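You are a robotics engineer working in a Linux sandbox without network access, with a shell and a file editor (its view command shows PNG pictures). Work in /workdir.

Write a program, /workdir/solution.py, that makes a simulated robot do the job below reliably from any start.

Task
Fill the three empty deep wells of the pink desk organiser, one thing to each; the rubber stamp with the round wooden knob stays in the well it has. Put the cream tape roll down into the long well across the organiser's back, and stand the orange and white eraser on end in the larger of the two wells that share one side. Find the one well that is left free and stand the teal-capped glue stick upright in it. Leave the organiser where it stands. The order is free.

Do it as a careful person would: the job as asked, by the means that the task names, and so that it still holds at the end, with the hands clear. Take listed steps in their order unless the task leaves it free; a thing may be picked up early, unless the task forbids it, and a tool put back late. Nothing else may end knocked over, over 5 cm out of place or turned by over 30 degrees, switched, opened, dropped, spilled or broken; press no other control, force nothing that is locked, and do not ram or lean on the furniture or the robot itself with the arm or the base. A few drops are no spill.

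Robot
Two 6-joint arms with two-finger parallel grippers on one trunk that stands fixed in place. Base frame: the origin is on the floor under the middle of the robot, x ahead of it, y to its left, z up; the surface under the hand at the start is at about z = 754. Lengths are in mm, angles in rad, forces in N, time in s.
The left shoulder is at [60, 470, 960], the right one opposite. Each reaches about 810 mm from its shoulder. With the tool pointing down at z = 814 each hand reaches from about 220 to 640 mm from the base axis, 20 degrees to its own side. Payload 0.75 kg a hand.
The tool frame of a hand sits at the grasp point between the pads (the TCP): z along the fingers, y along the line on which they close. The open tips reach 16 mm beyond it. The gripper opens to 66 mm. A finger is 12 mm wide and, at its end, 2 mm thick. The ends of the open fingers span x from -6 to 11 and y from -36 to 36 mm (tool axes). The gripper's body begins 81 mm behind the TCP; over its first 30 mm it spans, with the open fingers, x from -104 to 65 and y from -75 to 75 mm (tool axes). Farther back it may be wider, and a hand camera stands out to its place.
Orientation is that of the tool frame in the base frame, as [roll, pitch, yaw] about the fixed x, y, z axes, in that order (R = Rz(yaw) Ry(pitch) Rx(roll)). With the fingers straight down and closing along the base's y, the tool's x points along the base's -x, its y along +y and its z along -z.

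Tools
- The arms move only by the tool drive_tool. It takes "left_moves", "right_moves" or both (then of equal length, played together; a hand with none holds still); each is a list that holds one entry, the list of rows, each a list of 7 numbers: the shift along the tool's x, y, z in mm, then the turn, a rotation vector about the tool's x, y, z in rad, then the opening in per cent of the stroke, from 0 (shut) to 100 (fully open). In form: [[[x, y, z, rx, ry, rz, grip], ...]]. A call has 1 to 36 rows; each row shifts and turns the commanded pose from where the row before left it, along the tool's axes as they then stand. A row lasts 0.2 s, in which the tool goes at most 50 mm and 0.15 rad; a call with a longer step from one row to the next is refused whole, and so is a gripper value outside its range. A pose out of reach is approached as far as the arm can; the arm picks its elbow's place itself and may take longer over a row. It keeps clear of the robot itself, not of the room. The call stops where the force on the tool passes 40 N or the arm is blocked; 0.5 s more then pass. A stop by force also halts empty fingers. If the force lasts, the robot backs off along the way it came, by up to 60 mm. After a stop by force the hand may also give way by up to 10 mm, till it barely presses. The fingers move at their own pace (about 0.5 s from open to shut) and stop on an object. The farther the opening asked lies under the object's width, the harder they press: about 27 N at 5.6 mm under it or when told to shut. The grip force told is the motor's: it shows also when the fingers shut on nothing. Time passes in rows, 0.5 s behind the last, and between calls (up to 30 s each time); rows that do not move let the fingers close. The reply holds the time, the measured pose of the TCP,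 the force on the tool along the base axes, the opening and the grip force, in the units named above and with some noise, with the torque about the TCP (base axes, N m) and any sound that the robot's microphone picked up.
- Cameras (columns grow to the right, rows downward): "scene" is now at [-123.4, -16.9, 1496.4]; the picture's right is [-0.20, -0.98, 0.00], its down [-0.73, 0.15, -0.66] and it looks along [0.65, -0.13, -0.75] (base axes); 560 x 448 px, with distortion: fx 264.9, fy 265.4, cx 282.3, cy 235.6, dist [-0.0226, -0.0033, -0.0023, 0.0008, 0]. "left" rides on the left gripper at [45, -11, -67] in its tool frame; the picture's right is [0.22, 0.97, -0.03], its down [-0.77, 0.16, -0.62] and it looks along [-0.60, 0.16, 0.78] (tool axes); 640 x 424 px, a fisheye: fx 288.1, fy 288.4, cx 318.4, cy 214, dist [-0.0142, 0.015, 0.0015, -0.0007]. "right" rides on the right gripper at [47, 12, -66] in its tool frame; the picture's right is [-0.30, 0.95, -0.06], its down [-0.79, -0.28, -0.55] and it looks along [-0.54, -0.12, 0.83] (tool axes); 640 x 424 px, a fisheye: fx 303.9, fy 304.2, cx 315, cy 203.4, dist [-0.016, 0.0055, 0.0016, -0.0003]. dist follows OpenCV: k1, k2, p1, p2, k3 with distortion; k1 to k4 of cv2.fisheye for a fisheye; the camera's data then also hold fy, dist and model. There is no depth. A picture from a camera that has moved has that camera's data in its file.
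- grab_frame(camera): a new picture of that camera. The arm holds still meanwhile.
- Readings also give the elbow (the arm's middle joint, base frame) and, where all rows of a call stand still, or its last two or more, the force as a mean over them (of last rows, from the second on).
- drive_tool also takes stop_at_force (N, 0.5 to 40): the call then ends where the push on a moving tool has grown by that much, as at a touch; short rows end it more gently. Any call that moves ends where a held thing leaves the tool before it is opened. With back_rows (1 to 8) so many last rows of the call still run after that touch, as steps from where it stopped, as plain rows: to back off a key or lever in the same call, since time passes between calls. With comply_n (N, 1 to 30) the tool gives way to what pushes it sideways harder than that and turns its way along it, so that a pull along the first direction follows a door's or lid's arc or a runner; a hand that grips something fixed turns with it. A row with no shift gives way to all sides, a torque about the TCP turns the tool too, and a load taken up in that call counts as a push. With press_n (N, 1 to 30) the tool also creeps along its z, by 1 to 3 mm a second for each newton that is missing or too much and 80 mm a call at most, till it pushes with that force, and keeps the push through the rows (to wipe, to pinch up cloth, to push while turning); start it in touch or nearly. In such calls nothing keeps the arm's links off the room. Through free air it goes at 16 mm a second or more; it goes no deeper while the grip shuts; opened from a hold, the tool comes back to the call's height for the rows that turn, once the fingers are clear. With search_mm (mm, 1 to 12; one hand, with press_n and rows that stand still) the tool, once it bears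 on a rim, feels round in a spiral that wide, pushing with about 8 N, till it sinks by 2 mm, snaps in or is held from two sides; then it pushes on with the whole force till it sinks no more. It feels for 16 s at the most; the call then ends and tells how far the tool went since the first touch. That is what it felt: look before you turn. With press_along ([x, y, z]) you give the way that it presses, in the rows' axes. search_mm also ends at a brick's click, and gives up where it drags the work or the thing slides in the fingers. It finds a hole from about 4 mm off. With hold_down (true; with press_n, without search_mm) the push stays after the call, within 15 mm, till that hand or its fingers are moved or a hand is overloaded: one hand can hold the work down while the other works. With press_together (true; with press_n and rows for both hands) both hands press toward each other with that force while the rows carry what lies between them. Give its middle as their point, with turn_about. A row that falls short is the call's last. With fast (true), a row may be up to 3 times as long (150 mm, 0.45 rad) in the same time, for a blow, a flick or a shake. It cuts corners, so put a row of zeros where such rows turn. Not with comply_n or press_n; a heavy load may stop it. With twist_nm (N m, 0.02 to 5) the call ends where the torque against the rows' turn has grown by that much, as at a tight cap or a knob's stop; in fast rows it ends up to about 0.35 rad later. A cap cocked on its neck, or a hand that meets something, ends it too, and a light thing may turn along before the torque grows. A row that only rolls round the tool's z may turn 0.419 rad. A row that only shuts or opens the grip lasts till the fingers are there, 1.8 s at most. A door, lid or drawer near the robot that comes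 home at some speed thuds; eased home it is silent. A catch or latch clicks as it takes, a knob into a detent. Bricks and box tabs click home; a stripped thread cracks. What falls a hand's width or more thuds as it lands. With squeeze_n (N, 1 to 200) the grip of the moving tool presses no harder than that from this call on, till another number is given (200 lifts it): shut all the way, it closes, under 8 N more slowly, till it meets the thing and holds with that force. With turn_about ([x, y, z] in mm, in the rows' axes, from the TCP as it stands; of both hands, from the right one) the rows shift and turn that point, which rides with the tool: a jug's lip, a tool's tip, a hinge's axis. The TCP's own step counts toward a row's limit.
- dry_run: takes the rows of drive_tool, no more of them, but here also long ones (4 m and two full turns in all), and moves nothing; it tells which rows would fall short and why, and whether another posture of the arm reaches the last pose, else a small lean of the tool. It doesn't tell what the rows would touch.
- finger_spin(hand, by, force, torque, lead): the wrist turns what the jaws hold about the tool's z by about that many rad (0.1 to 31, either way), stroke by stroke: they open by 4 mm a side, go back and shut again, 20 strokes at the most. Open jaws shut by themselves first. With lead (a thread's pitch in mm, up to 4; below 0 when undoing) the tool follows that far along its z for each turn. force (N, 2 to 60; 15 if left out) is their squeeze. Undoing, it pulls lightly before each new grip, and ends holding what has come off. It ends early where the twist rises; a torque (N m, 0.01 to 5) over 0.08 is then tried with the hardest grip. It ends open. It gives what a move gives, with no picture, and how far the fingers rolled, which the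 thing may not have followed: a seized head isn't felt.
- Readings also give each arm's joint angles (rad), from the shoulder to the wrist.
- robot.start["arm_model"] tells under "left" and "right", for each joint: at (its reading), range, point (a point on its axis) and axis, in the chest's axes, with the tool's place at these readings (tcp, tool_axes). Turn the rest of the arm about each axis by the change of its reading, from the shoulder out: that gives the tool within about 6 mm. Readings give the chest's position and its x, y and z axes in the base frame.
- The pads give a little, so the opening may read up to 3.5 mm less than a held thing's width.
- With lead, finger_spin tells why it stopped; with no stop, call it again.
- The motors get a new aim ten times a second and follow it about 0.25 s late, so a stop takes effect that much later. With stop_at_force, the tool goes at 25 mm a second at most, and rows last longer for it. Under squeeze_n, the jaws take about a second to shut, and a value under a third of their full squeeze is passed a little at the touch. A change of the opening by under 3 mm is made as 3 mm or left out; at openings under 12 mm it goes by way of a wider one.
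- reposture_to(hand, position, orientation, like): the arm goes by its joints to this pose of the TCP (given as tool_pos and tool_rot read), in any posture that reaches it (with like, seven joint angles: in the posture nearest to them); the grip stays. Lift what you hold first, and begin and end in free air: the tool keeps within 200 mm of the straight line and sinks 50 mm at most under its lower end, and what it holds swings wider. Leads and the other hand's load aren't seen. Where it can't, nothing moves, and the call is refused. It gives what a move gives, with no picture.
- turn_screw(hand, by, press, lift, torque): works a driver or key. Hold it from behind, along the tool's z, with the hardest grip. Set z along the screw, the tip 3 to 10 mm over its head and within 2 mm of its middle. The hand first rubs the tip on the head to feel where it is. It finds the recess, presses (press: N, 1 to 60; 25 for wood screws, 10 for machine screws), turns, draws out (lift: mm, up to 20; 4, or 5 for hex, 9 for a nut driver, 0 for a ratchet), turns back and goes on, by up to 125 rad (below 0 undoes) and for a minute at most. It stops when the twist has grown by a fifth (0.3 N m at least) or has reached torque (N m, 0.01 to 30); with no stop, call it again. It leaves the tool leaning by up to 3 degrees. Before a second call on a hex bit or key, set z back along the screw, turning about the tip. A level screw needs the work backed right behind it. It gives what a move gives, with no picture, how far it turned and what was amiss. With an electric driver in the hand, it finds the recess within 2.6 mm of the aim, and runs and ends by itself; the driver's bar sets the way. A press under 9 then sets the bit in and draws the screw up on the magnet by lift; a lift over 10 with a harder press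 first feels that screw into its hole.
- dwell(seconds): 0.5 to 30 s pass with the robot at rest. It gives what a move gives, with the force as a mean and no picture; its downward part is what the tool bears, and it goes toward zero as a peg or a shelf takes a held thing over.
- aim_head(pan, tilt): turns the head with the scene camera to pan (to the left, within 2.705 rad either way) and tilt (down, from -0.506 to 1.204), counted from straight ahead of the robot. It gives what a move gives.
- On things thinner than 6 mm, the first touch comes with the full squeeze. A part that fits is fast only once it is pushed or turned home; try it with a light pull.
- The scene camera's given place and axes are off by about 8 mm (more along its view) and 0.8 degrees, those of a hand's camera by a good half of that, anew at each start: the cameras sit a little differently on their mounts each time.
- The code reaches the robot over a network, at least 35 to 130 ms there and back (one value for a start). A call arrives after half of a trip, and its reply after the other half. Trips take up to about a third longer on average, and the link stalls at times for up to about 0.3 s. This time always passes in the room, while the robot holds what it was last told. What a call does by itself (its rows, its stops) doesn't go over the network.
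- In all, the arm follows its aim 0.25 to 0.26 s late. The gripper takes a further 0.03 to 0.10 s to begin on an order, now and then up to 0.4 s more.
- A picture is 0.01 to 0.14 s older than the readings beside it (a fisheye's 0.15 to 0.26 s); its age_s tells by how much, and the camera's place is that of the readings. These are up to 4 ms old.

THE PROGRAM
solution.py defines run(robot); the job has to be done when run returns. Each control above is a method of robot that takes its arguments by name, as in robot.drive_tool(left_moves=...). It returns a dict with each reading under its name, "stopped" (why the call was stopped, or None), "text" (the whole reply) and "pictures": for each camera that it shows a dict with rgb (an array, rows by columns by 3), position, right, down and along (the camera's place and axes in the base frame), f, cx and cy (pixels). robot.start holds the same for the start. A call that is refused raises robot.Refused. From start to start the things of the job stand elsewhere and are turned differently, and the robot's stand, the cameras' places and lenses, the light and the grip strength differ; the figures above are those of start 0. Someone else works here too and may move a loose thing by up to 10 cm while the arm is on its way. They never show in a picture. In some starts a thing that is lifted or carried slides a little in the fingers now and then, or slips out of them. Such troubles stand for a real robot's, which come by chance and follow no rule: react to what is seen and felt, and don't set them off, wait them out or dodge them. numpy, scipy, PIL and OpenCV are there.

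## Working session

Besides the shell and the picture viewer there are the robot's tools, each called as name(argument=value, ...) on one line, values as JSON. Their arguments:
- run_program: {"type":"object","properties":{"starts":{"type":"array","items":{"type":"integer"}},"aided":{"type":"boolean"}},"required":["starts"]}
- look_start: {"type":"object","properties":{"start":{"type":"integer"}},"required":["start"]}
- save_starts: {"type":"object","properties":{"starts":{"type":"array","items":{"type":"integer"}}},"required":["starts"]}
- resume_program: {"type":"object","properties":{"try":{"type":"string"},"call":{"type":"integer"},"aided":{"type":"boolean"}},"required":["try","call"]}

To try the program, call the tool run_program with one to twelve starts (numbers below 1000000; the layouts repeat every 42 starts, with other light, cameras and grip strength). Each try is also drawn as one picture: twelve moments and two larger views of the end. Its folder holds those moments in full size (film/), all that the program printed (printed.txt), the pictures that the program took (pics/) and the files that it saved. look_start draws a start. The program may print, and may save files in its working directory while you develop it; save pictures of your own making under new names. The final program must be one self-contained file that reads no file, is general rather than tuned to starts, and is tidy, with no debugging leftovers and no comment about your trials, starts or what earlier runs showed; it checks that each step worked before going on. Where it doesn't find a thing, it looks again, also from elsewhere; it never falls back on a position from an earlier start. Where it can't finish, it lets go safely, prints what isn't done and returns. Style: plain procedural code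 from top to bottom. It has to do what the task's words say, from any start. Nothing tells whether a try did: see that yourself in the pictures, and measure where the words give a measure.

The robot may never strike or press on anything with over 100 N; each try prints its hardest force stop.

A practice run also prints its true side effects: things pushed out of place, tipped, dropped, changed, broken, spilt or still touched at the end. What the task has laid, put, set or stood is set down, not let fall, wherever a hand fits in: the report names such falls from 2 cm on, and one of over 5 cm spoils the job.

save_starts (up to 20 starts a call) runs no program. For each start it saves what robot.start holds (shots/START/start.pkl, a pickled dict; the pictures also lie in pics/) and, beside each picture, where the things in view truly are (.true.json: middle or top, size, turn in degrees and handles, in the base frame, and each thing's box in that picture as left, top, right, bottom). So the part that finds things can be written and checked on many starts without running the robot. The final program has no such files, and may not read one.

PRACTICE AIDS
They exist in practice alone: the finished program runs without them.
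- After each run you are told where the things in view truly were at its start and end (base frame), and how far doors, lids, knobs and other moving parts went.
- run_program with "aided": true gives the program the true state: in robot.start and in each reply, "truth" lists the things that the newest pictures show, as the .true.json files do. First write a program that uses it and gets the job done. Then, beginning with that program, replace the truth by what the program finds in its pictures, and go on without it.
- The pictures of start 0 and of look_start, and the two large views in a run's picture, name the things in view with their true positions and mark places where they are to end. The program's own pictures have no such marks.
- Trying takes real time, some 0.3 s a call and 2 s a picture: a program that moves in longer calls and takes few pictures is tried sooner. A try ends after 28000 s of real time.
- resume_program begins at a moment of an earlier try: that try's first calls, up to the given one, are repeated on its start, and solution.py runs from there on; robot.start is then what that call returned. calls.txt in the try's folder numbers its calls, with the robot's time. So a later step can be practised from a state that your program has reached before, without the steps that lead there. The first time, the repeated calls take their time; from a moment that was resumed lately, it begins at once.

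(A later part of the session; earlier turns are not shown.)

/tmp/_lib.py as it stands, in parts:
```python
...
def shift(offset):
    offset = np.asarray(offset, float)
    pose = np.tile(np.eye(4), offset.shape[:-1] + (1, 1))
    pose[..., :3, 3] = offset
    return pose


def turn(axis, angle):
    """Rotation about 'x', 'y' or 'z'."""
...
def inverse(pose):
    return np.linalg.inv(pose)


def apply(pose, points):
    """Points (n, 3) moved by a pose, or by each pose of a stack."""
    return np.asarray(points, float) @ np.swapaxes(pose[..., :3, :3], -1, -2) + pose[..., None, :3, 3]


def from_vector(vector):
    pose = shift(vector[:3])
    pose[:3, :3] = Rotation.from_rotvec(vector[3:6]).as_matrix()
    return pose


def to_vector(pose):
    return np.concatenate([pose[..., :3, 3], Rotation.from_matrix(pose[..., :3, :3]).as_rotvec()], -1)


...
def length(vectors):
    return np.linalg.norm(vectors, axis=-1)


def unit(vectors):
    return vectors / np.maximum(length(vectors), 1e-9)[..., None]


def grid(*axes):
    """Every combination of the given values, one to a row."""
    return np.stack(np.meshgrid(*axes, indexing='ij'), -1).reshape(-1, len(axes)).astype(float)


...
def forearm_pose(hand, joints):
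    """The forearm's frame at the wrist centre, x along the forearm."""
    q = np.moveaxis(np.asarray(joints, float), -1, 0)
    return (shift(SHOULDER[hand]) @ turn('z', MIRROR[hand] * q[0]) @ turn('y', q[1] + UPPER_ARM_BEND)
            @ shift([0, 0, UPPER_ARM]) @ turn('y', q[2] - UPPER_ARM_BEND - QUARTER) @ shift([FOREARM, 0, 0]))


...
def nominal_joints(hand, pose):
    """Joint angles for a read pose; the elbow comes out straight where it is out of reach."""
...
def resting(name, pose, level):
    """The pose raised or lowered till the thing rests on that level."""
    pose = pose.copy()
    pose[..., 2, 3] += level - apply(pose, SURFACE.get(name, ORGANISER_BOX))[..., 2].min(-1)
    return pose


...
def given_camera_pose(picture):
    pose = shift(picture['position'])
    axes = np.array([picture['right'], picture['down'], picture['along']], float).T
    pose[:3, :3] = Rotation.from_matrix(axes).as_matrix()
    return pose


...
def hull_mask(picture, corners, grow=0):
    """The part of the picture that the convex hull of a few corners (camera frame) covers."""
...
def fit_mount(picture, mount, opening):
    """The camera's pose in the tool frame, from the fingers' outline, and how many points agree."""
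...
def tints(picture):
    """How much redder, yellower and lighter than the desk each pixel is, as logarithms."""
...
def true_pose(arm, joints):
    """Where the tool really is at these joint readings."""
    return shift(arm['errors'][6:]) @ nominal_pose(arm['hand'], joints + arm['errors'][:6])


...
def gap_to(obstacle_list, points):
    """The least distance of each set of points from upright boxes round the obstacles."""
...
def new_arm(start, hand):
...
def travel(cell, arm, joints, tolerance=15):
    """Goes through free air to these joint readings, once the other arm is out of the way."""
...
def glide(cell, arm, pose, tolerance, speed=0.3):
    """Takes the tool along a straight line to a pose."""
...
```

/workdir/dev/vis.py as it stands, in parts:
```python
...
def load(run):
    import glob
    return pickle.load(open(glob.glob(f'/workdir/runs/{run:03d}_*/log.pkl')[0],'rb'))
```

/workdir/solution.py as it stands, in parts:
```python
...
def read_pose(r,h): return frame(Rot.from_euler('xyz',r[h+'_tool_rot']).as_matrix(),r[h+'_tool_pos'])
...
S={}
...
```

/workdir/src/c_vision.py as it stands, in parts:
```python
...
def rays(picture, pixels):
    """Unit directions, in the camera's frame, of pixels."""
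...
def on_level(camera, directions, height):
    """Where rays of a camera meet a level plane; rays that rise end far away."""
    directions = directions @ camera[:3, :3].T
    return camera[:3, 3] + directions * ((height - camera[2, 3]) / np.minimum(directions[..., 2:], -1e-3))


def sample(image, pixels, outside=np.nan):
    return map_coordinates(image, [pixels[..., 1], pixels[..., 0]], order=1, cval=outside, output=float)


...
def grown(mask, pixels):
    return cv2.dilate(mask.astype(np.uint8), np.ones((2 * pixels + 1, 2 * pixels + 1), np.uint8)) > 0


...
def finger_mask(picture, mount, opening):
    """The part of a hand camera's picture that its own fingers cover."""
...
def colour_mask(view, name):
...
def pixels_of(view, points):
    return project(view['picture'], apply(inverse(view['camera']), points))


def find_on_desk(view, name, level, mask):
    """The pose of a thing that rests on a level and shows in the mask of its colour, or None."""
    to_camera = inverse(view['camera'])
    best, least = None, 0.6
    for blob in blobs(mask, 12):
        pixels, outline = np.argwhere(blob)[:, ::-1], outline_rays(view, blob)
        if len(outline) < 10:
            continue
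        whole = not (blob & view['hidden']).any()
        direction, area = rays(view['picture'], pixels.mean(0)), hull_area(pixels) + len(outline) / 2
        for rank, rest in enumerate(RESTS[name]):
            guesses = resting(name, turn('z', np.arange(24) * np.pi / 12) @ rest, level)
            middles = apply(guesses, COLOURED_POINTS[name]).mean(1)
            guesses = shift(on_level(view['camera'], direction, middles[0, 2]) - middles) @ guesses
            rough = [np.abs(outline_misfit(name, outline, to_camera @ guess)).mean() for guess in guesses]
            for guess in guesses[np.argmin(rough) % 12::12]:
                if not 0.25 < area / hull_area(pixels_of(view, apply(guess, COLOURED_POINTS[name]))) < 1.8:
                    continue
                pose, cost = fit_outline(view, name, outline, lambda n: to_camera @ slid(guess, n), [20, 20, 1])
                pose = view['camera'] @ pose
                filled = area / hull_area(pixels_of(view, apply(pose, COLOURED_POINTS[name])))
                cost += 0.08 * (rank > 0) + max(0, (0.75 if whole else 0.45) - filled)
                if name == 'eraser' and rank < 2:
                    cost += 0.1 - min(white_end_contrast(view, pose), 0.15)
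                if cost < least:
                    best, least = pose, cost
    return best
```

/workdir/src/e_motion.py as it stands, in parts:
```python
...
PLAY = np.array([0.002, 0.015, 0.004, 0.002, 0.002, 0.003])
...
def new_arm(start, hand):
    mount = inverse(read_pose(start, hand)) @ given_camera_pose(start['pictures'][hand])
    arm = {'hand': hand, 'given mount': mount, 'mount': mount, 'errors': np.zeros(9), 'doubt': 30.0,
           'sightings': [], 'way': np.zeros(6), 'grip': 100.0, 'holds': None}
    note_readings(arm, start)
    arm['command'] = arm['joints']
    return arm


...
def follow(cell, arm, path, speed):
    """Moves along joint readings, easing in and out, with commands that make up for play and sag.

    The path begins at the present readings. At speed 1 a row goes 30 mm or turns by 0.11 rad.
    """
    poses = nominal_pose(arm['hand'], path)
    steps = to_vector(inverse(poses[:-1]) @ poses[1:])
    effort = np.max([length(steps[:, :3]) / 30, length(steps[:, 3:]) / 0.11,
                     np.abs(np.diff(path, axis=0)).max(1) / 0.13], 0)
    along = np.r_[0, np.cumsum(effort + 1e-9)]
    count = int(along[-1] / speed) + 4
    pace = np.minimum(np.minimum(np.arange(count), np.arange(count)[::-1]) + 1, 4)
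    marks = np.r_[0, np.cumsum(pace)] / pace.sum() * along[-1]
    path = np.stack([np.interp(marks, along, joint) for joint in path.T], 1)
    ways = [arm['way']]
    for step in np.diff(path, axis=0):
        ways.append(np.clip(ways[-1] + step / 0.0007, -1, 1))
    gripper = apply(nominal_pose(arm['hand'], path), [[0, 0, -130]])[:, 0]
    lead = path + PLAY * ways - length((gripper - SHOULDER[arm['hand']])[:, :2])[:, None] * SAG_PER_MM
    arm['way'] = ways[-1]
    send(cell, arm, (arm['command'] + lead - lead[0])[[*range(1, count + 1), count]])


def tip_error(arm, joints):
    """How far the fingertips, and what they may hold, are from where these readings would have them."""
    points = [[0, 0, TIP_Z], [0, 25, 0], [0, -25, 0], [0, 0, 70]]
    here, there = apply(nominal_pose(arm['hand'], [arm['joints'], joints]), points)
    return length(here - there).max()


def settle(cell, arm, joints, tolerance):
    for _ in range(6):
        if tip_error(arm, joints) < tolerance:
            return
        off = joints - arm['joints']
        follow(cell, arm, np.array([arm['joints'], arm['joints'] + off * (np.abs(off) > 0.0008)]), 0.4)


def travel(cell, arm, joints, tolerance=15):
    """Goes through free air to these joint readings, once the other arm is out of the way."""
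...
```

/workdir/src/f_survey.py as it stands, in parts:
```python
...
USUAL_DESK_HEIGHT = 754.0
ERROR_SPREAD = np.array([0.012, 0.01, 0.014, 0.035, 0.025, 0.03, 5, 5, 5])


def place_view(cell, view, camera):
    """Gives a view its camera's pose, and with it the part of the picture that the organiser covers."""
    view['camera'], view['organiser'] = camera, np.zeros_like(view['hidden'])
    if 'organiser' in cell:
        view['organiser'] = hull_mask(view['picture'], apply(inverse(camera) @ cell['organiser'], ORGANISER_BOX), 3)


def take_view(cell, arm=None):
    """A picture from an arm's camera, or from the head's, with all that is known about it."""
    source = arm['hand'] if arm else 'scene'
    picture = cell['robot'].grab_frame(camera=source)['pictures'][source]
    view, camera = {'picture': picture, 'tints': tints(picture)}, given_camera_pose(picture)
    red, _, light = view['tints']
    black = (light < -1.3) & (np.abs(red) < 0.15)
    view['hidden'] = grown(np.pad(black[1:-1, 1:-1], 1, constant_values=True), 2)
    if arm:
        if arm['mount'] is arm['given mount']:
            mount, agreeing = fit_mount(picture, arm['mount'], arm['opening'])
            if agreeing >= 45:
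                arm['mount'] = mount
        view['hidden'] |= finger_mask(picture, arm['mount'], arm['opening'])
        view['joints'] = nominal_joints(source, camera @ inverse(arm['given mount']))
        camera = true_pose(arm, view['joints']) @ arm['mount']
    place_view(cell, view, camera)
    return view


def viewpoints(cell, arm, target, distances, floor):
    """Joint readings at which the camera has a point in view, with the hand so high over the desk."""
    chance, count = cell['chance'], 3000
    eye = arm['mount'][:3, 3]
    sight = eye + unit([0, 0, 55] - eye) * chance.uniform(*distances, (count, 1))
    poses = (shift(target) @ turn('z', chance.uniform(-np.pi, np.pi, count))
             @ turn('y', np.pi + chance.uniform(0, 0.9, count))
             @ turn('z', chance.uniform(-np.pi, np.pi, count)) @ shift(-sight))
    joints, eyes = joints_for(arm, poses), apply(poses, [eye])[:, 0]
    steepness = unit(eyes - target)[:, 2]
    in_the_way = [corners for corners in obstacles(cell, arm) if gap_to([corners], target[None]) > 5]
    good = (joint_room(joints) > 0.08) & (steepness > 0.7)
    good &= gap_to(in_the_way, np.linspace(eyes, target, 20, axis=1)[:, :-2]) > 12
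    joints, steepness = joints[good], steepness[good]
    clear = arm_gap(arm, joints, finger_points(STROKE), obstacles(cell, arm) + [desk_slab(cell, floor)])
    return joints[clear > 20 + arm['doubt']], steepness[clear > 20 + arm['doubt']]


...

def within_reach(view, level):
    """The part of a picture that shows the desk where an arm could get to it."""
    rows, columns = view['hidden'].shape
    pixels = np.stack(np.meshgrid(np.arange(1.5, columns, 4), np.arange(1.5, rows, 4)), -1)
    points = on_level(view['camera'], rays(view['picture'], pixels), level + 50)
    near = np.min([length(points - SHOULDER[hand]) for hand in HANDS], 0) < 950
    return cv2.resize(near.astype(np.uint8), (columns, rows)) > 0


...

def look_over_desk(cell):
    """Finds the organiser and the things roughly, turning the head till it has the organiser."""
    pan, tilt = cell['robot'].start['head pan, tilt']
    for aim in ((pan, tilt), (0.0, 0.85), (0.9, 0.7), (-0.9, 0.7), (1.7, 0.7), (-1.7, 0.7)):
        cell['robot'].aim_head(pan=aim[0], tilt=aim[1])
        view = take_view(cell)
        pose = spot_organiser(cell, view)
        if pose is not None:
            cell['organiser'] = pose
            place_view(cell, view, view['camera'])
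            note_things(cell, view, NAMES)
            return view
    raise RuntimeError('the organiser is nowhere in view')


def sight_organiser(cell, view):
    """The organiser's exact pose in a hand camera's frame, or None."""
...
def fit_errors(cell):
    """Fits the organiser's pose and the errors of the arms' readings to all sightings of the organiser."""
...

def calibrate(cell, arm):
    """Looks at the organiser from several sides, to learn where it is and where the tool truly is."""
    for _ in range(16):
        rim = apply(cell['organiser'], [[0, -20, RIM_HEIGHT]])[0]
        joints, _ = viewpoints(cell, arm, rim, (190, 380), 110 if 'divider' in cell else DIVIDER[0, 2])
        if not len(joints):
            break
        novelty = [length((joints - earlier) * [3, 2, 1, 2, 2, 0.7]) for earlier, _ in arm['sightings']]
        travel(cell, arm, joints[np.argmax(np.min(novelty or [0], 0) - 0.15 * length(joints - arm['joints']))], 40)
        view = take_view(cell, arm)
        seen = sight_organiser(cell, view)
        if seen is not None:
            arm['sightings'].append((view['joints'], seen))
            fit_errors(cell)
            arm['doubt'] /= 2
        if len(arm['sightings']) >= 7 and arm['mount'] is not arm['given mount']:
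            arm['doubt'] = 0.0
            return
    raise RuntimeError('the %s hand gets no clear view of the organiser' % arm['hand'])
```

View /workdir/dev/m1.png

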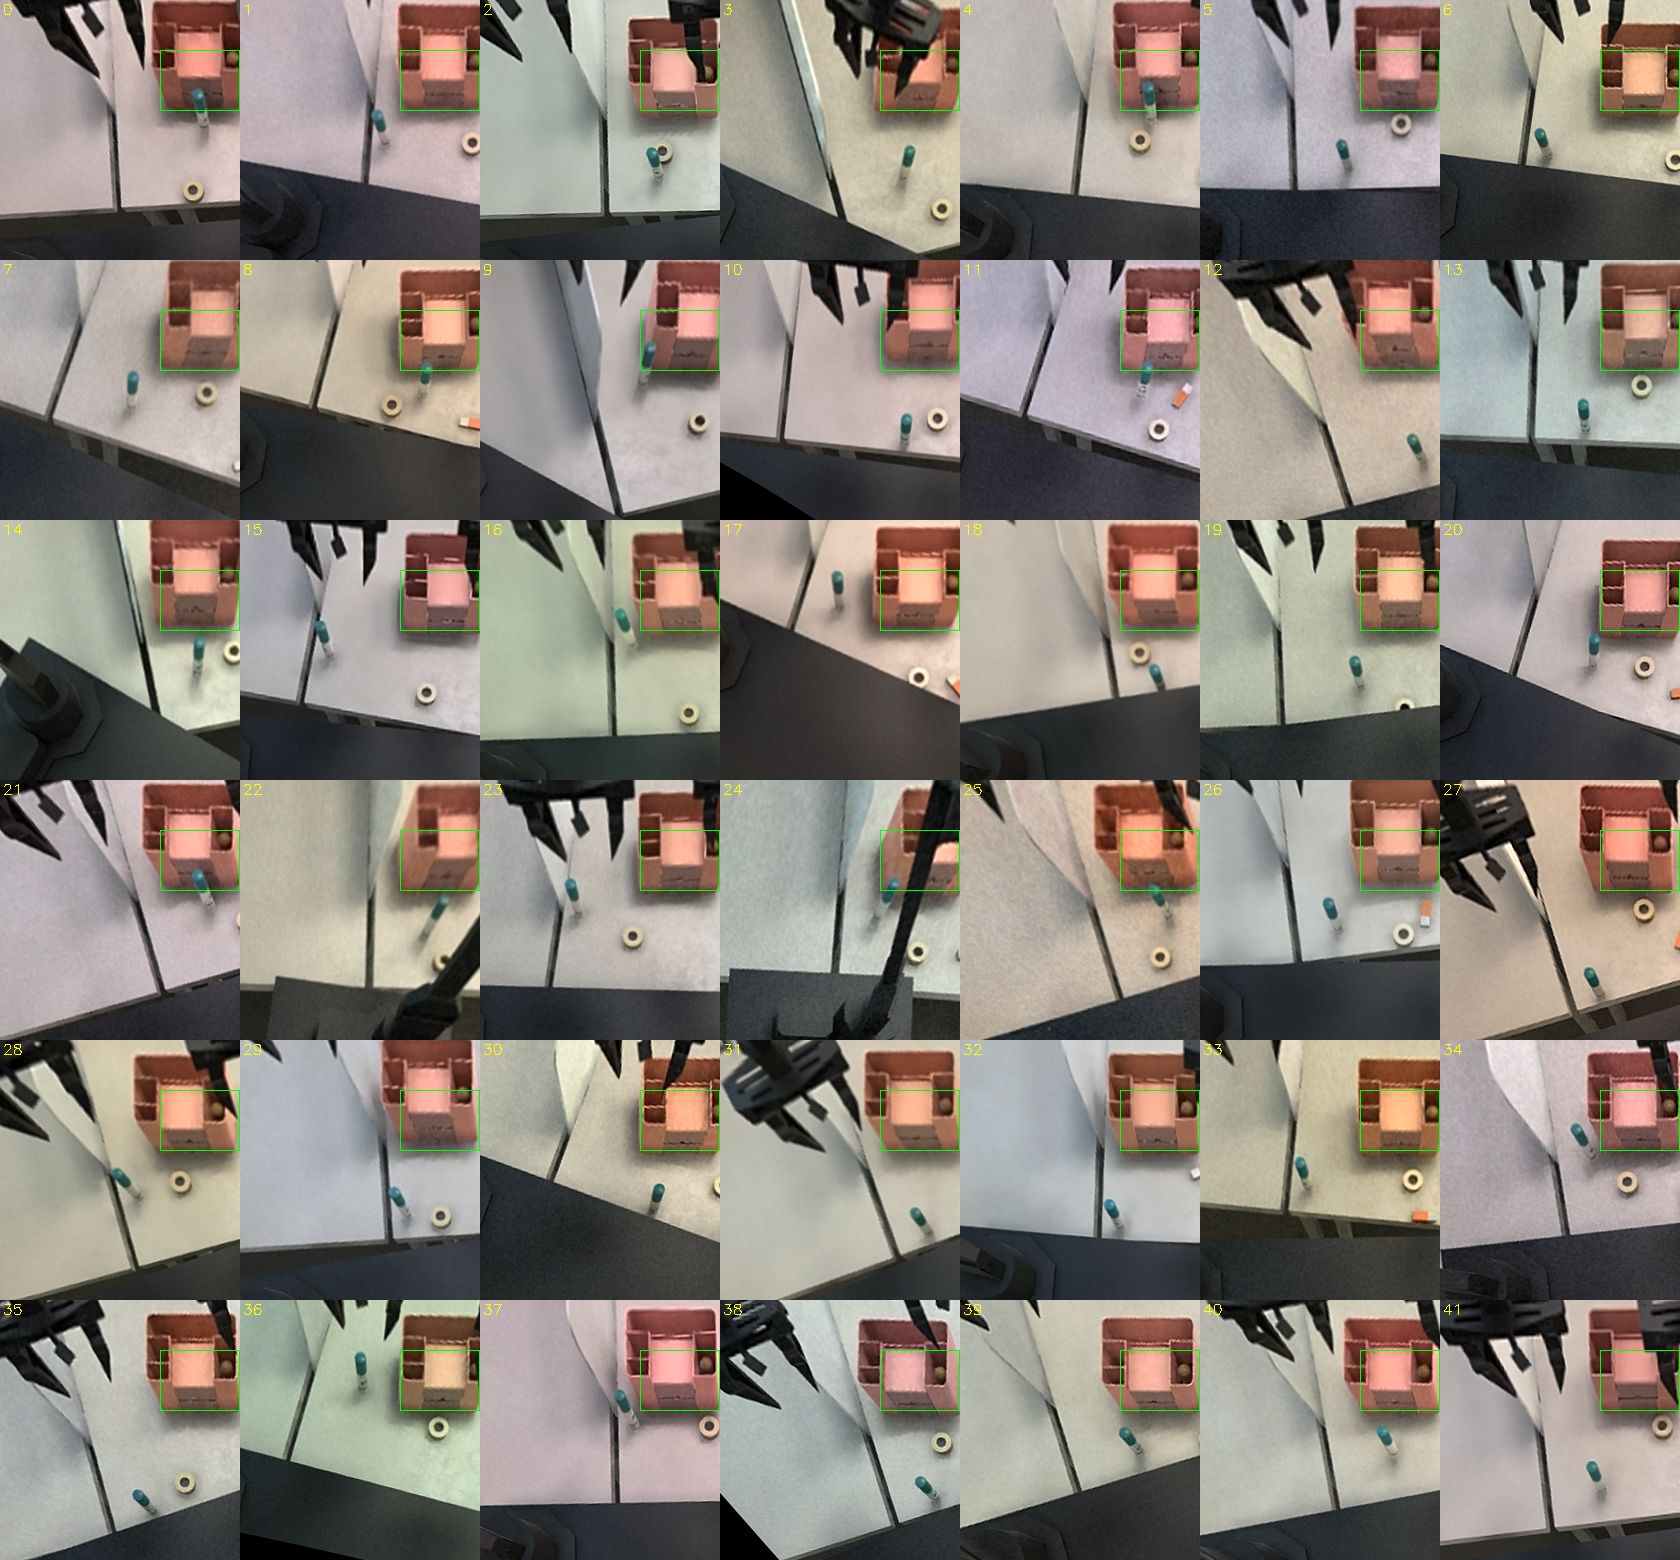

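```bash
cd /workdir && python3 - <<'E'
s=open('src/c_vision.py').read()
s=s.replace('''def find_on_desk(view, name, level, mask):
    """The pose of a thing that rests on a level and shows in the mask of its colour, or None."""
''','''def find_on_desk(view, name, level, mask, before):
    """The pose of a thing that rests on a level and shows in the mask of its colour, or None.

    It is taken to rest on the same face as in the pose before, unless another fits clearly better.
    """
''')
s=s.replace("cost += 0.08 * (rank > 0) + max(0, (0.75 if whole else 0.45) - filled)",
"""cost += max(0, (0.75 if whole else 0.45) - filled)
                cost += (0.06 + 100 / area) * (abs(middles[0, 2] - middle_before) > 3)""")
s=s.replace("    best, least = None, 0.6\n","    middle_before = apply(resting(name, before, level), COLOURED_POINTS[name])[:, 2].mean()\n    best, least = None, 0.6\n")
open('src/c_vision.py','w').write(s)

s=open('src/f_survey.py').read()
s=s.replace('''    view['hidden'] = grown(np.pad(black[1:-1, 1:-1], 1, constant_values=True), 2)
    if arm:''','''    view['fingers'] = np.zeros_like(black)
    if arm:''')
s=s.replace("view['hidden'] |= finger_mask(","view['fingers'] = finger_mask(")
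s=s.replace('''    place_view(cell, view, camera)
    return view''','''    view['hidden'] = view['fingers'] | grown(np.pad(black[1:-1, 1:-1], 1, constant_values=True), 2)
    place_view(cell, view, camera)
    return view''')
a=s.index("def within_reach");b=s.index("def look_over_desk")
s=s[:a]+'''def shows_near(view, centre, radius):
    """The part of a picture that shows the level of a point within some distance of it."""
    rows, columns = view['hidden'].shape
    pixels = np.stack(np.meshgrid(np.arange(1.5, columns, 4), np.arange(1.5, rows, 4)), -1)
    near = length(on_level(view['camera'], rays(view['picture'], pixels), centre[2]) - centre) < radius
    return cv2.resize(near.astype(np.uint8), (columns, rows)) > 0


def spot_organiser(cell, view):
    """The organiser's rough pose in the head's picture, or None. Its light tray tells front from back."""
    mask = colour_mask(view, 'organiser') & shows_near(view, [0, 0, cell['desk'] + 50], 1250)
    pose = find_on_desk(view, 'organiser', cell['desk'], mask, np.eye(4))
    if pose is None:
        return None
    ways = pose @ turn('z', [0, np.pi])
    tray = pixels_of(view, apply(ways, grid(np.linspace(-35, 35, 8), np.linspace(-60, -35, 4), [TRAY_WALL_HEIGHT])))
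    return ways[sample(view['tints'][2], tray, -1).mean(1).argmax()]


def note_things(cell, view, names):
    """Notes where the view shows these things on the desk, and gives the names of those that it shows."""
    around, seen = shows_near(view, apply(cell['organiser'], [[0, -120, 40]])[0], 480), []
    for name in names:
        before = cell['things'].get(name, RESTS[name][0])
        pose = find_on_desk(view, name, cell['desk'], colour_mask(view, name) & around, before)
        if pose is not None and gap_to([apply(cell['organiser'], ORGANISER_BOX)], pose[None, :3, 3]) > 0:
            cell['things'][name] = pose
            seen.append(name)
    return seen


def desk_map(cell, views):
    """How light the desk is round the organiser, seen from above; rows go along the organiser's x."""
    points, layers = apply(cell['organiser'], grid(MAP_AXIS, MAP_AXIS, [0])), []
    for view in views:
        pixels = pixels_of(view, points)
        light = sample(np.where(view['fingers'] | view['organiser'], np.nan, view['tints'][2]), pixels)
        central = unit(apply(inverse(view['camera']), points))[:, 2] > 0.55
        layers.append(np.where(central, np.exp(light), np.nan))
    return np.ma.median(np.ma.masked_invalid(layers), 0).filled(0).reshape(len(MAP_AXIS), -1).astype(np.float32)


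def note_divider(cell):
    """Finds the white divider by the dark gap between the desks, at whose far end it stands."""
    middle, best = len(MAP_AXIS) // 2, 5.0
    for angle in np.arange(-45, 45, 0.5):
        turned = cv2.warpAffine(cell['map'], cv2.getRotationMatrix2D((middle, middle), -angle, 1), cell['map'].shape)
        turned = cv2.blur(turned, (3, 5))
        beside = np.minimum(np.roll(turned, 7, 0), np.roll(turned, -7, 0))
        darker = (beside > 0.4) * np.clip(1 - turned / (beside + 0.01), 0, 1)
        total = np.cumsum(darker - 0.27, 1)
        run_up = total - np.minimum.accumulate(total, 1)
        if run_up.max() > best:
            best, (row, column) = run_up.max(), np.unravel_index(run_up.argmax(), run_up.shape)
            cell['divider'] = (cell['organiser'] @ turn('z', np.radians(angle))
                               @ shift([MAP_AXIS[row], MAP_AXIS[column], 0]))


'''+s[b:]
s=s.replace('''            note_things(cell, view, NAMES)
            return view''','''            note_things(cell, view, NAMES)
            cell['map'] = desk_map(cell, [view])
            note_divider(cell)
            return view''')
s=s.replace("ERROR_SPREAD = ","MAP_AXIS = np.arange(-500, 501, 2.5)\nERROR_SPREAD = ")
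a=s.index("def calibrate")
s=s[:a]+'''def calibrate(cell, arm):
    """Looks at the organiser from several sides, to learn where it is and where the tool truly is."""
    views = []
    for _ in range(16):
        rim = apply(cell['organiser'], [[0, -20, RIM_HEIGHT]])[0]
        joints, _ = viewpoints(cell, arm, rim, (190, 380), 100 if 'divider' in cell else DIVIDER[0, 2])
        if not len(joints):
            break
        novelty = [length((joints - view['joints']) * [3, 2, 1, 2, 2, 0.7]) for view in views]
        travel(cell, arm, joints[np.argmax(np.min(novelty or [0], 0) - 0.15 * length(joints - arm['joints']))], 40)
        views.append(take_view(cell, arm))
        seen = sight_organiser(cell, views[-1])
        if seen is not None:
            arm['sightings'].append((views[-1]['joints'], seen))
            fit_errors(cell)
            arm['doubt'] = 15.0
        if len(arm['sightings']) >= 7 and arm['mount'] is not arm['given mount']:
            arm['doubt'] = 0.0
            return views
    raise RuntimeError('the %s hand gets no clear view of the organiser' % arm['hand'])


def look_at(cell, arm, target, distances=(200, 330)):
    """Takes the hand's camera over a point, and gives its view from there."""
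    if arm['doubt']:
        calibrate(cell, arm)
    joints, steepness = viewpoints(cell, arm, target, distances, 100)
    if not len(joints):
        raise RuntimeError('the %s hand cannot look there' % arm['hand'])
    travel(cell, arm, joints[np.argmax(6 * steepness - length(joints - arm['joints']))], 40)
    return take_view(cell, arm)


def nearest_arm(cell, point):
    return min(cell['arms'], key=lambda arm: length(point - SHOULDER[arm['hand']]) + 3 * arm['doubt'])


def survey(cell):
    """Finds the organiser, the desk's height, the divider and, as far as they show, the things."""
    for arm in cell['arms']:
        travel(cell, arm, PARKED)
    head_view = look_over_desk(cell)
    arm = nearest_arm(cell, apply(cell['organiser'], [[-75, -50, 0]])[0])
    views = calibrate(cell, arm)
    for view in views:
        place_view(cell, view, true_pose(arm, view['joints']) @ arm['mount'])
    spotted = spot_organiser(cell, head_view)
    if spotted is not None:
        place_view(cell, head_view, shift((cell['organiser'] - spotted)[:3, 3]) @ head_view['camera'])
    note_things(cell, head_view, NAMES)
    if 'divider' in cell:
        views += [look_at(cell, arm, point, (300, 420)) for point in apply(cell['divider'], grid([40], [-40, -110], [0]))]
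    for view in views:
        note_things(cell, view, [name for name in NAMES if name not in cell['things']])
    cell['map'] = desk_map(cell, views + [head_view])
    note_divider(cell)


'''
open('src/f_survey.py','w').write(s)
E
cat > src/z_run.py <<'E'
def run(robot):
    cell = {'robot': robot, 'arms': [new_arm(robot.start, hand) for hand in HANDS], 'desk': USUAL_DESK_HEIGHT,
            'things': {}, 'chance': np.random.default_rng(0)}
    survey(cell)
    for name in NAMES:
        if name in cell['things']:
            point = cell['things'][name][:3, 3]
            arm = nearest_arm(cell, point)
            view = look_at(cell, arm, point)
            note_things(cell, view, [name])
            P = true_pose(arm, arm['joints'])
            for dz in (-15, -25, 0):
                glide(cell, arm, shift([0, 0, dz]) @ P, 0.8)
    for arm in cell['arms']:
        travel(cell, arm, PARKED)
E
cat > dev/hooks.py <<'E'


# ---- development hooks
import pickle as _pk, time as _time, traceback as _tb
_LOG=[];_D={'cell':None,'truth':{}};_F=open('debug.txt','w')
np.set_printoptions(suppress=True,linewidth=220,precision=1)
def dbg(*a): print('[%d]'%len(_LOG),*a,file=_F,flush=True)
class _Rob:
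    def __init__(s,r): s.r=r;s.start=r.start;s.Refused=r.Refused
    def __getattr__(s,n):
        def f(**k):
            rep=getattr(s.r,n)(**k);_LOG.append((n,k,rep))
            for t in rep.get('truth') or []: _D['truth'][t['name']]=t
            if rep.get('stopped'): dbg('STOPPED',rep['text'][:400])
            return rep
        return f
def _wrap(name,after):
    g=globals()
    if name not in g: return
    f=g[name]
    def w(*a,**k):
        n=len(_LOG);t=_time.process_time();r=f(*a,**k)
        try: after(r,len(_LOG)-n,_time.process_time()-t,*a,**k)
        except Exception: dbg('hook',_tb.format_exc())
        return r
    g[name]=w
def _snap(cell): return _pk.loads(_pk.dumps({k:v for k,v in cell.items() if k!='robot'}))
_CELLS=[]
def _rel(name):
    T=_D['truth'];o=T['desk organiser'];cell=_D['cell']
    return (cell['things'][name][:3,3]-cell['organiser'][:3,3])-(np.array(T[name]['centre'])-o['centre']+[0,0,50])
def _a_glide(r,n,t,cell,arm,pose,tol,speed=0):
    e=to_vector(inverse(pose)@true_pose(arm,arm['joints']));dbg('glide',arm['hand'],'calls',n,'err',pose[:3,:3]@e[:3],e[3:]*1000,'F',_LOG[-1][2].get(arm['hand']+'_force'),'z %.1f'%(pose[2,3]-cell['desk']))
_wrap('glide',_a_glide)
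def _a_note(r,n,t,cell,view,names):
    for name in names:
        if name not in r: dbg('not seen',name);continue
        P=cell['things'][name]
        dbg('seen',name,P[:3,3],'up',P[2,:3],'yaw %.0f'%np.degrees(np.arctan2(P[1,0],P[0,0])),'vs truth',_rel(name) if name in _D['truth'] and 'desk organiser' in _D['truth'] else '','%.1fs'%t)
_wrap('note_things',_a_note)
def _a_cal(r,n,t,cell,arm):
    E=np.array([to_vector(inverse(true_pose(arm,j))@cell['organiser']@inverse(arm['mount']@s)) for j,s in arm['sightings']])
    dbg('calibrated',arm['hand'],'views',len(r),'res mm',length(E[:,:3]),'mrad',length(E[:,3:])*1000,'err',arm['errors']*([1000]*6+[1]*3),'mount',(arm['mount']-arm['given mount'])[:3,3],'%.1fs'%t)
_wrap('calibrate',_a_cal)
def _a_div(r,n,t,cell):
    if 'divider' in cell: v=to_vector(inverse(cell['organiser'])@cell['divider']);dbg('divider',v[:2],np.degrees(v[5]).round(1))
    else: dbg('NO DIVIDER')
_wrap('note_divider',_a_div)
def _a_view(r,n,t,cell,arm=None):
    _D['cell']=cell;c=_snap({k:v for k,v in cell.items() if k!='map'});_CELLS.append((len(_LOG),c))
_wrap('take_view',_a_view)
_wrap('free_path',lambda r,n,t,*a:dbg('path','NONE' if r is None else '','%.1fs'%t) if t>1.5 or r is None else 0)
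_run=run
def run(robot):
    try: _run(_Rob(robot))
    except Exception: dbg(_tb.format_exc());print(_tb.format_exc()[-600:])
    dbg('cpu',_time.process_time())
    _pk.dump({'log':_LOG,'cells':_CELLS,'cell':_snap(_D['cell']),'start':robot.start},open('log.pkl','wb'))
E
cat > build.sh <<'E'
#!/bin/bash
cd /workdir; cat src/*.py > solution.py
if [ "$1" = dev ]; then cat dev/hooks.py >> solution.py; fi
python3 -m py_compile solution.py && wc -l solution.py
E
chmod +x build.sh; bash build.sh dev
cat > dev/fake.py <<'E'
"""kinematic fake robot (pictures = start pictures) to catch plain errors"""
import sys,pickle,os;sys.path.insert(0,'/workdir');os.chdir('/tmp')
import solution as S, numpy as np
class R:
    start=pickle.load(open(f'/workdir/shots/{sys.argv[1]}/start.pkl','rb'))
    class Refused(Exception): pass
    def __init__(s): s.rep=dict(s.start);s.P={h:S.read_pose(s.start,h) for h in S.HANDS}
    def drive_tool(s,**k):
        for h in S.HANDS:
            for row in k.get(h+'_moves',[[]])[0]:
                assert np.linalg.norm(row[:3])<=50 and np.linalg.norm(row[3:6])<=.15,row
                s.P[h]=s.P[h]@S.from_vector(row[:6]);s.rep[h+'_grip_width']=row[6]*.66
            s.rep[h+'_tool_pos']=s.P[h][:3,3];s.rep[h+'_tool_rot']=S.Rotation.from_matrix(s.P[h][:3,:3]).as_euler('xyz')
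        return dict(s.rep)
    def __getattr__(s,n): return lambda **k:s.rep
S.run(R())
E
python3 dev/fake.py 1; cat /tmp/debug.txt; df -h /workdir | tail -1
```

```text
1060 solution.py
[4] seen glue stick [327.4 278.8 802.5] up [ 0. -0.  1.] yaw -29 vs truth  0.3s
[4] seen tape roll [357.6  66.9 762. ] up [-0. -0.  1.] yaw 77 vs truth  0.3s
[4] seen eraser [446.7 -56.8 759.8] up [0. 1. 0.] yaw -5 vs truth  0.3s
[4] divider [-516.3  420.4] 2.5
[19] calibrated left views 7 res mm [0.2 0.2 0.1 0.1 0.1 0.2 0.3] mrad [0.7 0.5 0.2 0.3 0.4 0.7 1. ] err [ 0.  -1.3 -2.6  8.  -8.3 -0.1 -0.  -0.  -0. ] mount [ 4.   1.2 -1.5] 0.9s
[19] seen glue stick [323.1 290.9 802.6] up [-0.  0.  1.] yaw -119 vs truth  0.3s
[19] seen tape roll [353.3  79.1 762.1] up [-0.  0.  1.] yaw -110 vs truth  0.3s
[19] seen eraser [442.4 -44.6 759.9] up [0. 1. 0.] yaw -5 vs truth  0.3s
[23] divider [-516.4  462.3] 2.0
[25] seen glue stick [320.2 285.  802.6] up [0. 0. 1.] yaw -17 vs truth  0.0s
[32] glide left calls 7 err [ 1.8 -0.9 -9.5] [ 15.8 -18.5   3.2] F [0.7, 0.3, -0.2] z 247.4
[39] glide left calls 7 err [-0.8  0.7  9.8] [-15.7  23.8  -7.9] F [0.7, 0.3, -0.2] z 237.4
[46] glide left calls 7 err [ 1.5 -2.4 -7.5] [ 10.6 -22.9  10.3] F [0.7, 0.3, -0.2] z 262.4
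[48] seen tape roll [355.2  75.5 762.1] up [-0. -0.  1.] yaw 122 vs truth  0.0s
[55] glide left calls 7 err [-1.2  2.  -2.9] [ 4.7 -6.2  1.9] F [0.7, 0.3, -0.2] z 212.8
[56] glide left calls 1 err [ 0.  -0.   0.1] [-0.1  0.1 -0. ] F [0.7, 0.3, -0.2] z 202.8
[63] glide left calls 7 err [-0.1 -0.6 15.6] [-21.   24.4  -5.6] F [0.7, 0.3, -0.2] z 227.8
[65] seen eraser [448.2 -45.2 759.9] up [0. 1. 0.] yaw -0 vs truth  0.2s
[72] glide left calls 7 err [-0.9  1.1 -2.7] [ 0.4 -4.  -3.9] F [0.7, 0.3, -0.2] z 153.6
[73] glide left calls 1 err [ 0.  -0.   0.1] [-0.   0.1 -0. ] F [0.7, 0.3, -0.2] z 143.6
[80] glide left calls 7 err [ 0.7 -1.9 20.4] [-13.1  29.3  -6.5] F [0.7, 0.3, -0.2] z 168.6
[83] cpu 3.953225439
/dev/vda        252G  2.0G   80G   3% /
```

```bash
cd /workdir && python3 - <<'E'
s=open('src/f_survey.py').read()
a=s.index("def take_view");b=s.index("def viewpoints")
s=s[:a]+'''def arms_mask(cell, picture, camera):
    """The part of the head's picture that the arms cover."""
    mask, cube = np.zeros(picture['rgb'].shape[:2], bool), grid([-25, 25], [-25, 25], [-25, 25])
    for arm in cell['arms']:
        elbow, wrist = apply(forearm_pose(arm['hand'], arm['joints']), [[-FOREARM, 0, 0], [0, 0, 0]])
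        gripper = apply(true_pose(arm, arm['joints']), grid([-40, 60], [-70, 70], [-WRIST_TO_TCP, 25]))
        for part in ((SHOULDER[arm['hand']] + cube, elbow + 2 * cube), (elbow + cube, wrist + cube), (gripper,)):
            mask |= hull_mask(picture, apply(inverse(camera), np.vstack(part)))
    return mask


def take_view(cell, arm=None):
    """A picture from an arm's camera, or from the head's, with all that is known about it."""
    source = arm['hand'] if arm else 'scene'
    picture = cell['robot'].grab_frame(camera=source)['pictures'][source]
    view, camera = {'picture': picture, 'tints': tints(picture)}, given_camera_pose(picture)
    red, _, light = view['tints']
    black = (light < -1.3) & (np.abs(red) < 0.15)
    view['hidden'] = grown(np.pad(black[1:-1, 1:-1], 1, constant_values=True), 2)
    if arm:
        if arm['mount'] is arm['given mount']:
            mount, agreeing = fit_mount(picture, arm['mount'], arm['opening'])
            if agreeing >= 45:
                arm['mount'] = mount
        view['robot'] = finger_mask(picture, arm['mount'], arm['opening'])
        view['hidden'] |= view['robot']
        view['joints'] = nominal_joints(source, camera @ inverse(arm['given mount']))
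        camera = true_pose(arm, view['joints']) @ arm['mount']
    else:
        view['robot'] = arms_mask(cell, picture, camera)
    place_view(cell, view, camera)
    return view


'''+s[b:]
s=s.replace("view['fingers'] | view['organiser']","view['robot'] | view['organiser']")
s=s.replace("MAP_AXIS = np.arange(-500, 501, 2.5)","MAP_AXIS = np.arange(-450, 451, 2.5)")
open('src/f_survey.py','w').write(s)
s=open('src/e_motion.py').read()
s=s.replace("'way': np.zeros(6), 'grip'","'way': np.zeros(6), 'play': PLAY, 'grip'").replace("lead = path + PLAY * ways","lead = path + arm['play'] * ways")
s=s.replace('''def settle(cell, arm, joints, tolerance):
    for _ in range(6):
        if tip_error(arm, joints) < tolerance:
            return
        off = joints - arm['joints']
        follow(cell, arm, np.array([arm['joints'], arm['joints'] + off * (np.abs(off) > 0.0008)]), 0.4)
''','''def settle(cell, arm, joints, tolerance):
    """Corrects what is left of a move, and learns the play of the joints that had to turn back for it."""
    for _ in range(6):
        if tip_error(arm, joints) < tolerance:
            return
        off, way = joints - arm['joints'], arm['way']
        follow(cell, arm, np.array([arm['joints'], arm['joints'] + off * (np.abs(off) > 0.0008)]), 0.4)
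        arm['play'] = np.clip(arm['play'] + 0.2 * (arm['way'] - way) * (joints - arm['joints']), 0, 1.3 * PLAY)
''')
open('src/e_motion.py','w').write(s)
E
bash build.sh dev; python3 dev/fake.py 1; grep -E "divider|Error|cpu" /tmp/debug.txt
```

```text
1075 solution.py
[4] divider [-428.2  222.1] -5.5
[23] divider [-427.4  190.7] -6.0
[46] cpu 3.64718007
```

run_program(starts=[3,18,22,27], aided=true)

```text
start 3: the program ran to its end; ended at 125 s after 60 calls; force stops 0; side effects: none; picture: runs/009_start3/film.png
truly, at the start (base frame, mm): tape roll middle [335.0, -47.0, 752.0], turned 19.0 degrees; glue stick middle [374.0, 73.0, 793.0], turned 126.0 degrees; pink organiser small well top [522.0, 191.0, 748.0], turned -66.0 degrees; eraser middle [455.0, -220.0, 750.0], turned 125.0 degrees; upper drawer of the pink organiser middle [570.0, 132.0, 801.0], slid to 0.0 (shut 0.0, open 72.0); lower drawer of the pink organiser middle [570.0, 132.0, 761.0], slid to 0.0 (shut 0.0, open 72.0); desk organiser middle [600.0, 146.0, 794.0], turned -66.0 degrees; rubber stamp middle [610.0, 70.0, 787.0], turned 24.0 degrees
truly, at the end (base frame, mm): tape roll middle [335.0, -47.0, 752.0], turned 19.0 degrees; pink organiser long well top [644.0, 166.0, 748.0], turned -66.0 degrees; glue stick middle [374.0, 73.0, 793.0], turned 126.0 degrees; pink organiser small well top [522.0, 191.0, 748.0], turned -66.0 degrees; eraser middle [455.0, -220.0, 750.0], turned 125.0 degrees; upper drawer of the pink organiser middle [570.0, 132.0, 801.0], slid to 0.0 (shut 0.0, open 72.0); lower drawer of the pink organiser middle [570.0, 132.0, 761.0], slid to 0.0 (shut 0.0, open 72.0); rubber stamp middle [610.0, 70.0, 787.0], turned 24.0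 degrees; desk organiser middle [600.0, 146.0, 794.0], turned -66.0 degrees
truly, parts that move: upper drawer of the pink organiser slides from 0 (shut) to 72 (open) mm: 0 at the start, 0 to 0 on the way, 0 at the end; lower drawer of the pink organiser slides from 0 (shut) to 72 (open) mm: 0 at the start, 0 to 0 on the way, 0 at the end
File "solution.py", line 1072, in run
    try: _run(_Rob(robot))
         ~~~~^^^^^^^^^^^^^
  File "solution.py", line 1011, in run
    view = look_at(cell, arm, point)
  File "solution.py", line 970, in look_at
    calibrate(cell, arm)
    ~~~~~~~~~^^^^^^^^^^^
  File "solution.py", line 1039, in w
    n=len(_LOG);t=_time.process_time();r=f(*a,**k)
                                         ~^^^^^^^^
  File "solution.py", line 964, in calibrate
    raise RuntimeError('the %s hand gets no clear view of the organiser' % arm['hand'])
RuntimeError: the right hand gets no clear view of the organiser

start 18: the program ran to its end; ended at 150 s after 70 calls; force stops 1, the hardest at 40 N; side effects: none; picture: runs/009_start18/film.png
truly, at the start (base frame, mm): tape roll middle [311.0, 135.0, 756.0], turned -149.0 degrees; glue stick middle [220.0, 96.0, 797.0], turned -32.0 degrees; pink organiser small well top [414.0, 141.0, 752.0], turned -99.0 degrees; eraser middle [263.0, -166.0, 754.0], turned 68.0 degrees; rubber stamp middle [421.0, -8.0, 791.0], turned -9.0 degrees; upper drawer of the pink organiser middle [421.0, 66.0, 804.0], slid to 0.0 (shut 0.0, open 72.0); desk organiser middle [454.0, 60.0, 798.0], turned -99.0 degrees; lower drawer of the pink organiser middle [421.0, 66.0, 765.0], slid to 0.0 (shut 0.0, open 72.0)
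truly, at the end (base frame, mm): tape roll middle [311.0, 135.0, 756.0], turned -149.0 degrees; glue stick middle [220.0, 96.0, 797.0], turned -32.0 degrees; pink organiser small well top [414.0, 141.0, 752.0], turned -99.0 degrees; eraser middle [263.0, -166.0, 754.0], turned 68.0 degrees; upper drawer of the pink organiser middle [421.0, 66.0, 804.0], slid to 0.0 (shut 0.0, open 72.0); desk organiser middle [454.0, 60.0, 798.0], turned -99.0 degrees; rubber stamp middle [421.0, -8.0, 791.0], turned -9.0 degrees; lower drawer of the pink organiser middle [421.0, 66.0, 765.0], slid to 0.0 (shut 0.0, open 72.0)
truly, parts that move: upper drawer of the pink organiser slides from 0 (shut) to 72 (open) mm: 0 at the start, 0 to 0 on the way, 0 at the end; lower drawer of the pink organiser slides from 0 (shut) to 72 (open) mm: 0 at the start, 0 to 0 on the way, 0 at the end; end desk cable flap turns from 0 (shut) to 95 (open) degrees: 8.5 at the start, 8.5 to 8.5 on the way, 8.5 at the end
(cell, arm, path, 1.0)
    ~~~~~~^^^^^^^^^^^^^^^^^^^^^^
  File "solution.py", line 726, in follow
    send(cell, arm, (arm['command'] + lead - lead[0])[[*range(1, count + 1), count]])
    ~~~~^^^^^^^^^^^^^^^^^^^^^^^^^^^^^^^^^^^^^^^^^^^^^^^^^^^^^^^^^^^^^^^^^^^^^^^^^^^^^
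  File "solution.py", line 703, in send
    raise RuntimeError('the %s arm was stopped: %s' % (arm['hand'], reply['stopped']))
RuntimeError: the right arm was stopped: stopped in row 19 (right hand): the force on the tool passed its limit at 40 N (the readings are from after the stop); the commanded pose is now the measured one

start 22: the program ran to its end; ended at 105 s after 42 calls; force stops 0; side effects: none; picture: runs/009_start22/film.png
truly, at the start (base frame, mm): tape roll middle [167.0, 748.0, 768.0], turned -176.0 degrees; glue stick middle [111.0, 812.0, 808.0], turned 82.0 degrees; pink organiser small well top [55.0, 937.0, 764.0], turned 9.0 degrees; eraser middle [429.0, 774.0, 765.0], turned 105.0 degrees; upper drawer of the pink organiser middle [125.0, 967.0, 816.0], slid to 0.0 (shut 0.0, open 72.0); desk organiser middle [120.0, 1000.0, 810.0], turned 9.0 degrees; lower drawer of the pink organiser middle [125.0, 967.0, 776.0], slid to 0.0 (shut 0.0, open 72.0); rubber stamp middle [195.0, 990.0, 803.0], turned 99.0 degrees
truly, at the end (base frame, mm): tape roll middle [167.0, 748.0, 768.0], turned -176.0 degrees; glue stick middle [111.0, 812.0, 808.0], turned 82.0 degrees; pink organiser small well top [55.0, 937.0, 764.0], turned 9.0 degrees; eraser middle [429.0, 774.0, 765.0], turned 105.0 degrees; upper drawer of the pink organiser middle [125.0, 967.0, 816.0], slid to 0.0 (shut 0.0, open 72.0); rubber stamp middle [195.0, 990.0, 803.0], turned 99.0 degrees; desk organiser middle [120.0, 1000.0, 810.0], turned 9.0 degrees; lower drawer of the pink organiser middle [125.0, 967.0, 776.0], slid to 0.0 (shut 0.0, open 72.0)
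truly, parts that move: upper drawer of the pink organiser slides from 0 (shut) to 72 (open) mm: 0 at the start, 0 to 0 on the way, 0 at the end; lower drawer of the pink organiser slides from 0 (shut) to 72 (open) mm: 0 at the start, 0 to 0 on the way, 0 at the end
 recent call last):
  File "solution.py", line 1072, in run
    try: _run(_Rob(robot))
         ~~~~^^^^^^^^^^^^^
  File "solution.py", line 1006, in run
    survey(cell)
    ~~~~~~^^^^^^
  File "solution.py", line 988, in survey
    views = calibrate(cell, arm)
  File "solution.py", line 1039, in w
    n=len(_LOG);t=_time.process_time();r=f(*a,**k)
                                         ~^^^^^^^^
  File "solution.py", line 964, in calibrate
    raise RuntimeError('the %s hand gets no clear view of the organiser' % arm['hand'])
RuntimeError: the left hand gets no clear view of the organiser

start 27: the program ran to its end; ended at 55 s after 21 calls; force stops 0; side effects: none; picture: runs/009_start27/film.png
truly, at the start (base frame, mm): tape roll middle [460.0, -96.0, 750.0], turned 147.0 degrees; glue stick middle [301.0, 70.0, 790.0], turned 116.0 degrees; pink organiser small well top [564.0, -21.0, 746.0], turned -108.0 degrees; eraser middle [374.0, -167.0, 748.0], turned -37.0 degrees; upper drawer of the pink organiser middle [558.0, -96.0, 798.0], slid to 0.0 (shut 0.0, open 72.0); rubber stamp middle [546.0, -169.0, 785.0], turned -18.0 degrees; lower drawer of the pink organiser middle [558.0, -96.0, 759.0], slid to 0.0 (shut 0.0, open 72.0); desk organiser middle [590.0, -107.0, 792.0], turned -108.0 degrees
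truly, at the end (base frame, mm): tape roll middle [460.0, -96.0, 750.0], turned 147.0 degrees; glue stick middle [301.0, 70.0, 790.0], turned 116.0 degrees; pink organiser small well top [564.0, -21.0, 746.0], turned -108.0 degrees; eraser middle [374.0, -167.0, 748.0], turned -37.0 degrees; upper drawer of the pink organiser middle [558.0, -96.0, 798.0], slid to 0.0 (shut 0.0, open 72.0); desk organiser middle [590.0, -107.0, 792.0], turned -108.0 degrees; lower drawer of the pink organiser middle [558.0, -96.0, 759.0], slid to 0.0 (shut 0.0, open 72.0); rubber stamp middle [546.0, -169.0, 785.0], turned -18.0 degrees
truly, parts that move: upper drawer of the pink organiser slides from 0 (shut) to 72 (open) mm: 0 at the start, 0 to 0 on the way, 0 at the end; lower drawer of the pink organiser slides from 0 (shut) to 72 (open) mm: 0 at the start, 0 to 0 on the way, 0 at the end
Traceback (most recent call last):
  File "solution.py", line 1072, in run
    try: _run(_Rob(robot))
         ~~~~^^^^^^^^^^^^^
  File "solution.py", line 1006, in run
    survey(cell)
    ~~~~~~^^^^^^
  File "solution.py", line 996, in survey
    views += [look_at(cell, arm, point, (300, 420)) for point in apply(cell['divider'], grid([40], [-40, -110], [0]))]
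              ~~~~~~~^^^^^^^^^^^^^^^^^^^^^^^^^^^^^^
  File "solution.py", line 973, in look_at
    raise RuntimeError('the %s hand cannot look there' % arm['hand'])
RuntimeError: the left hand cannot look there
```

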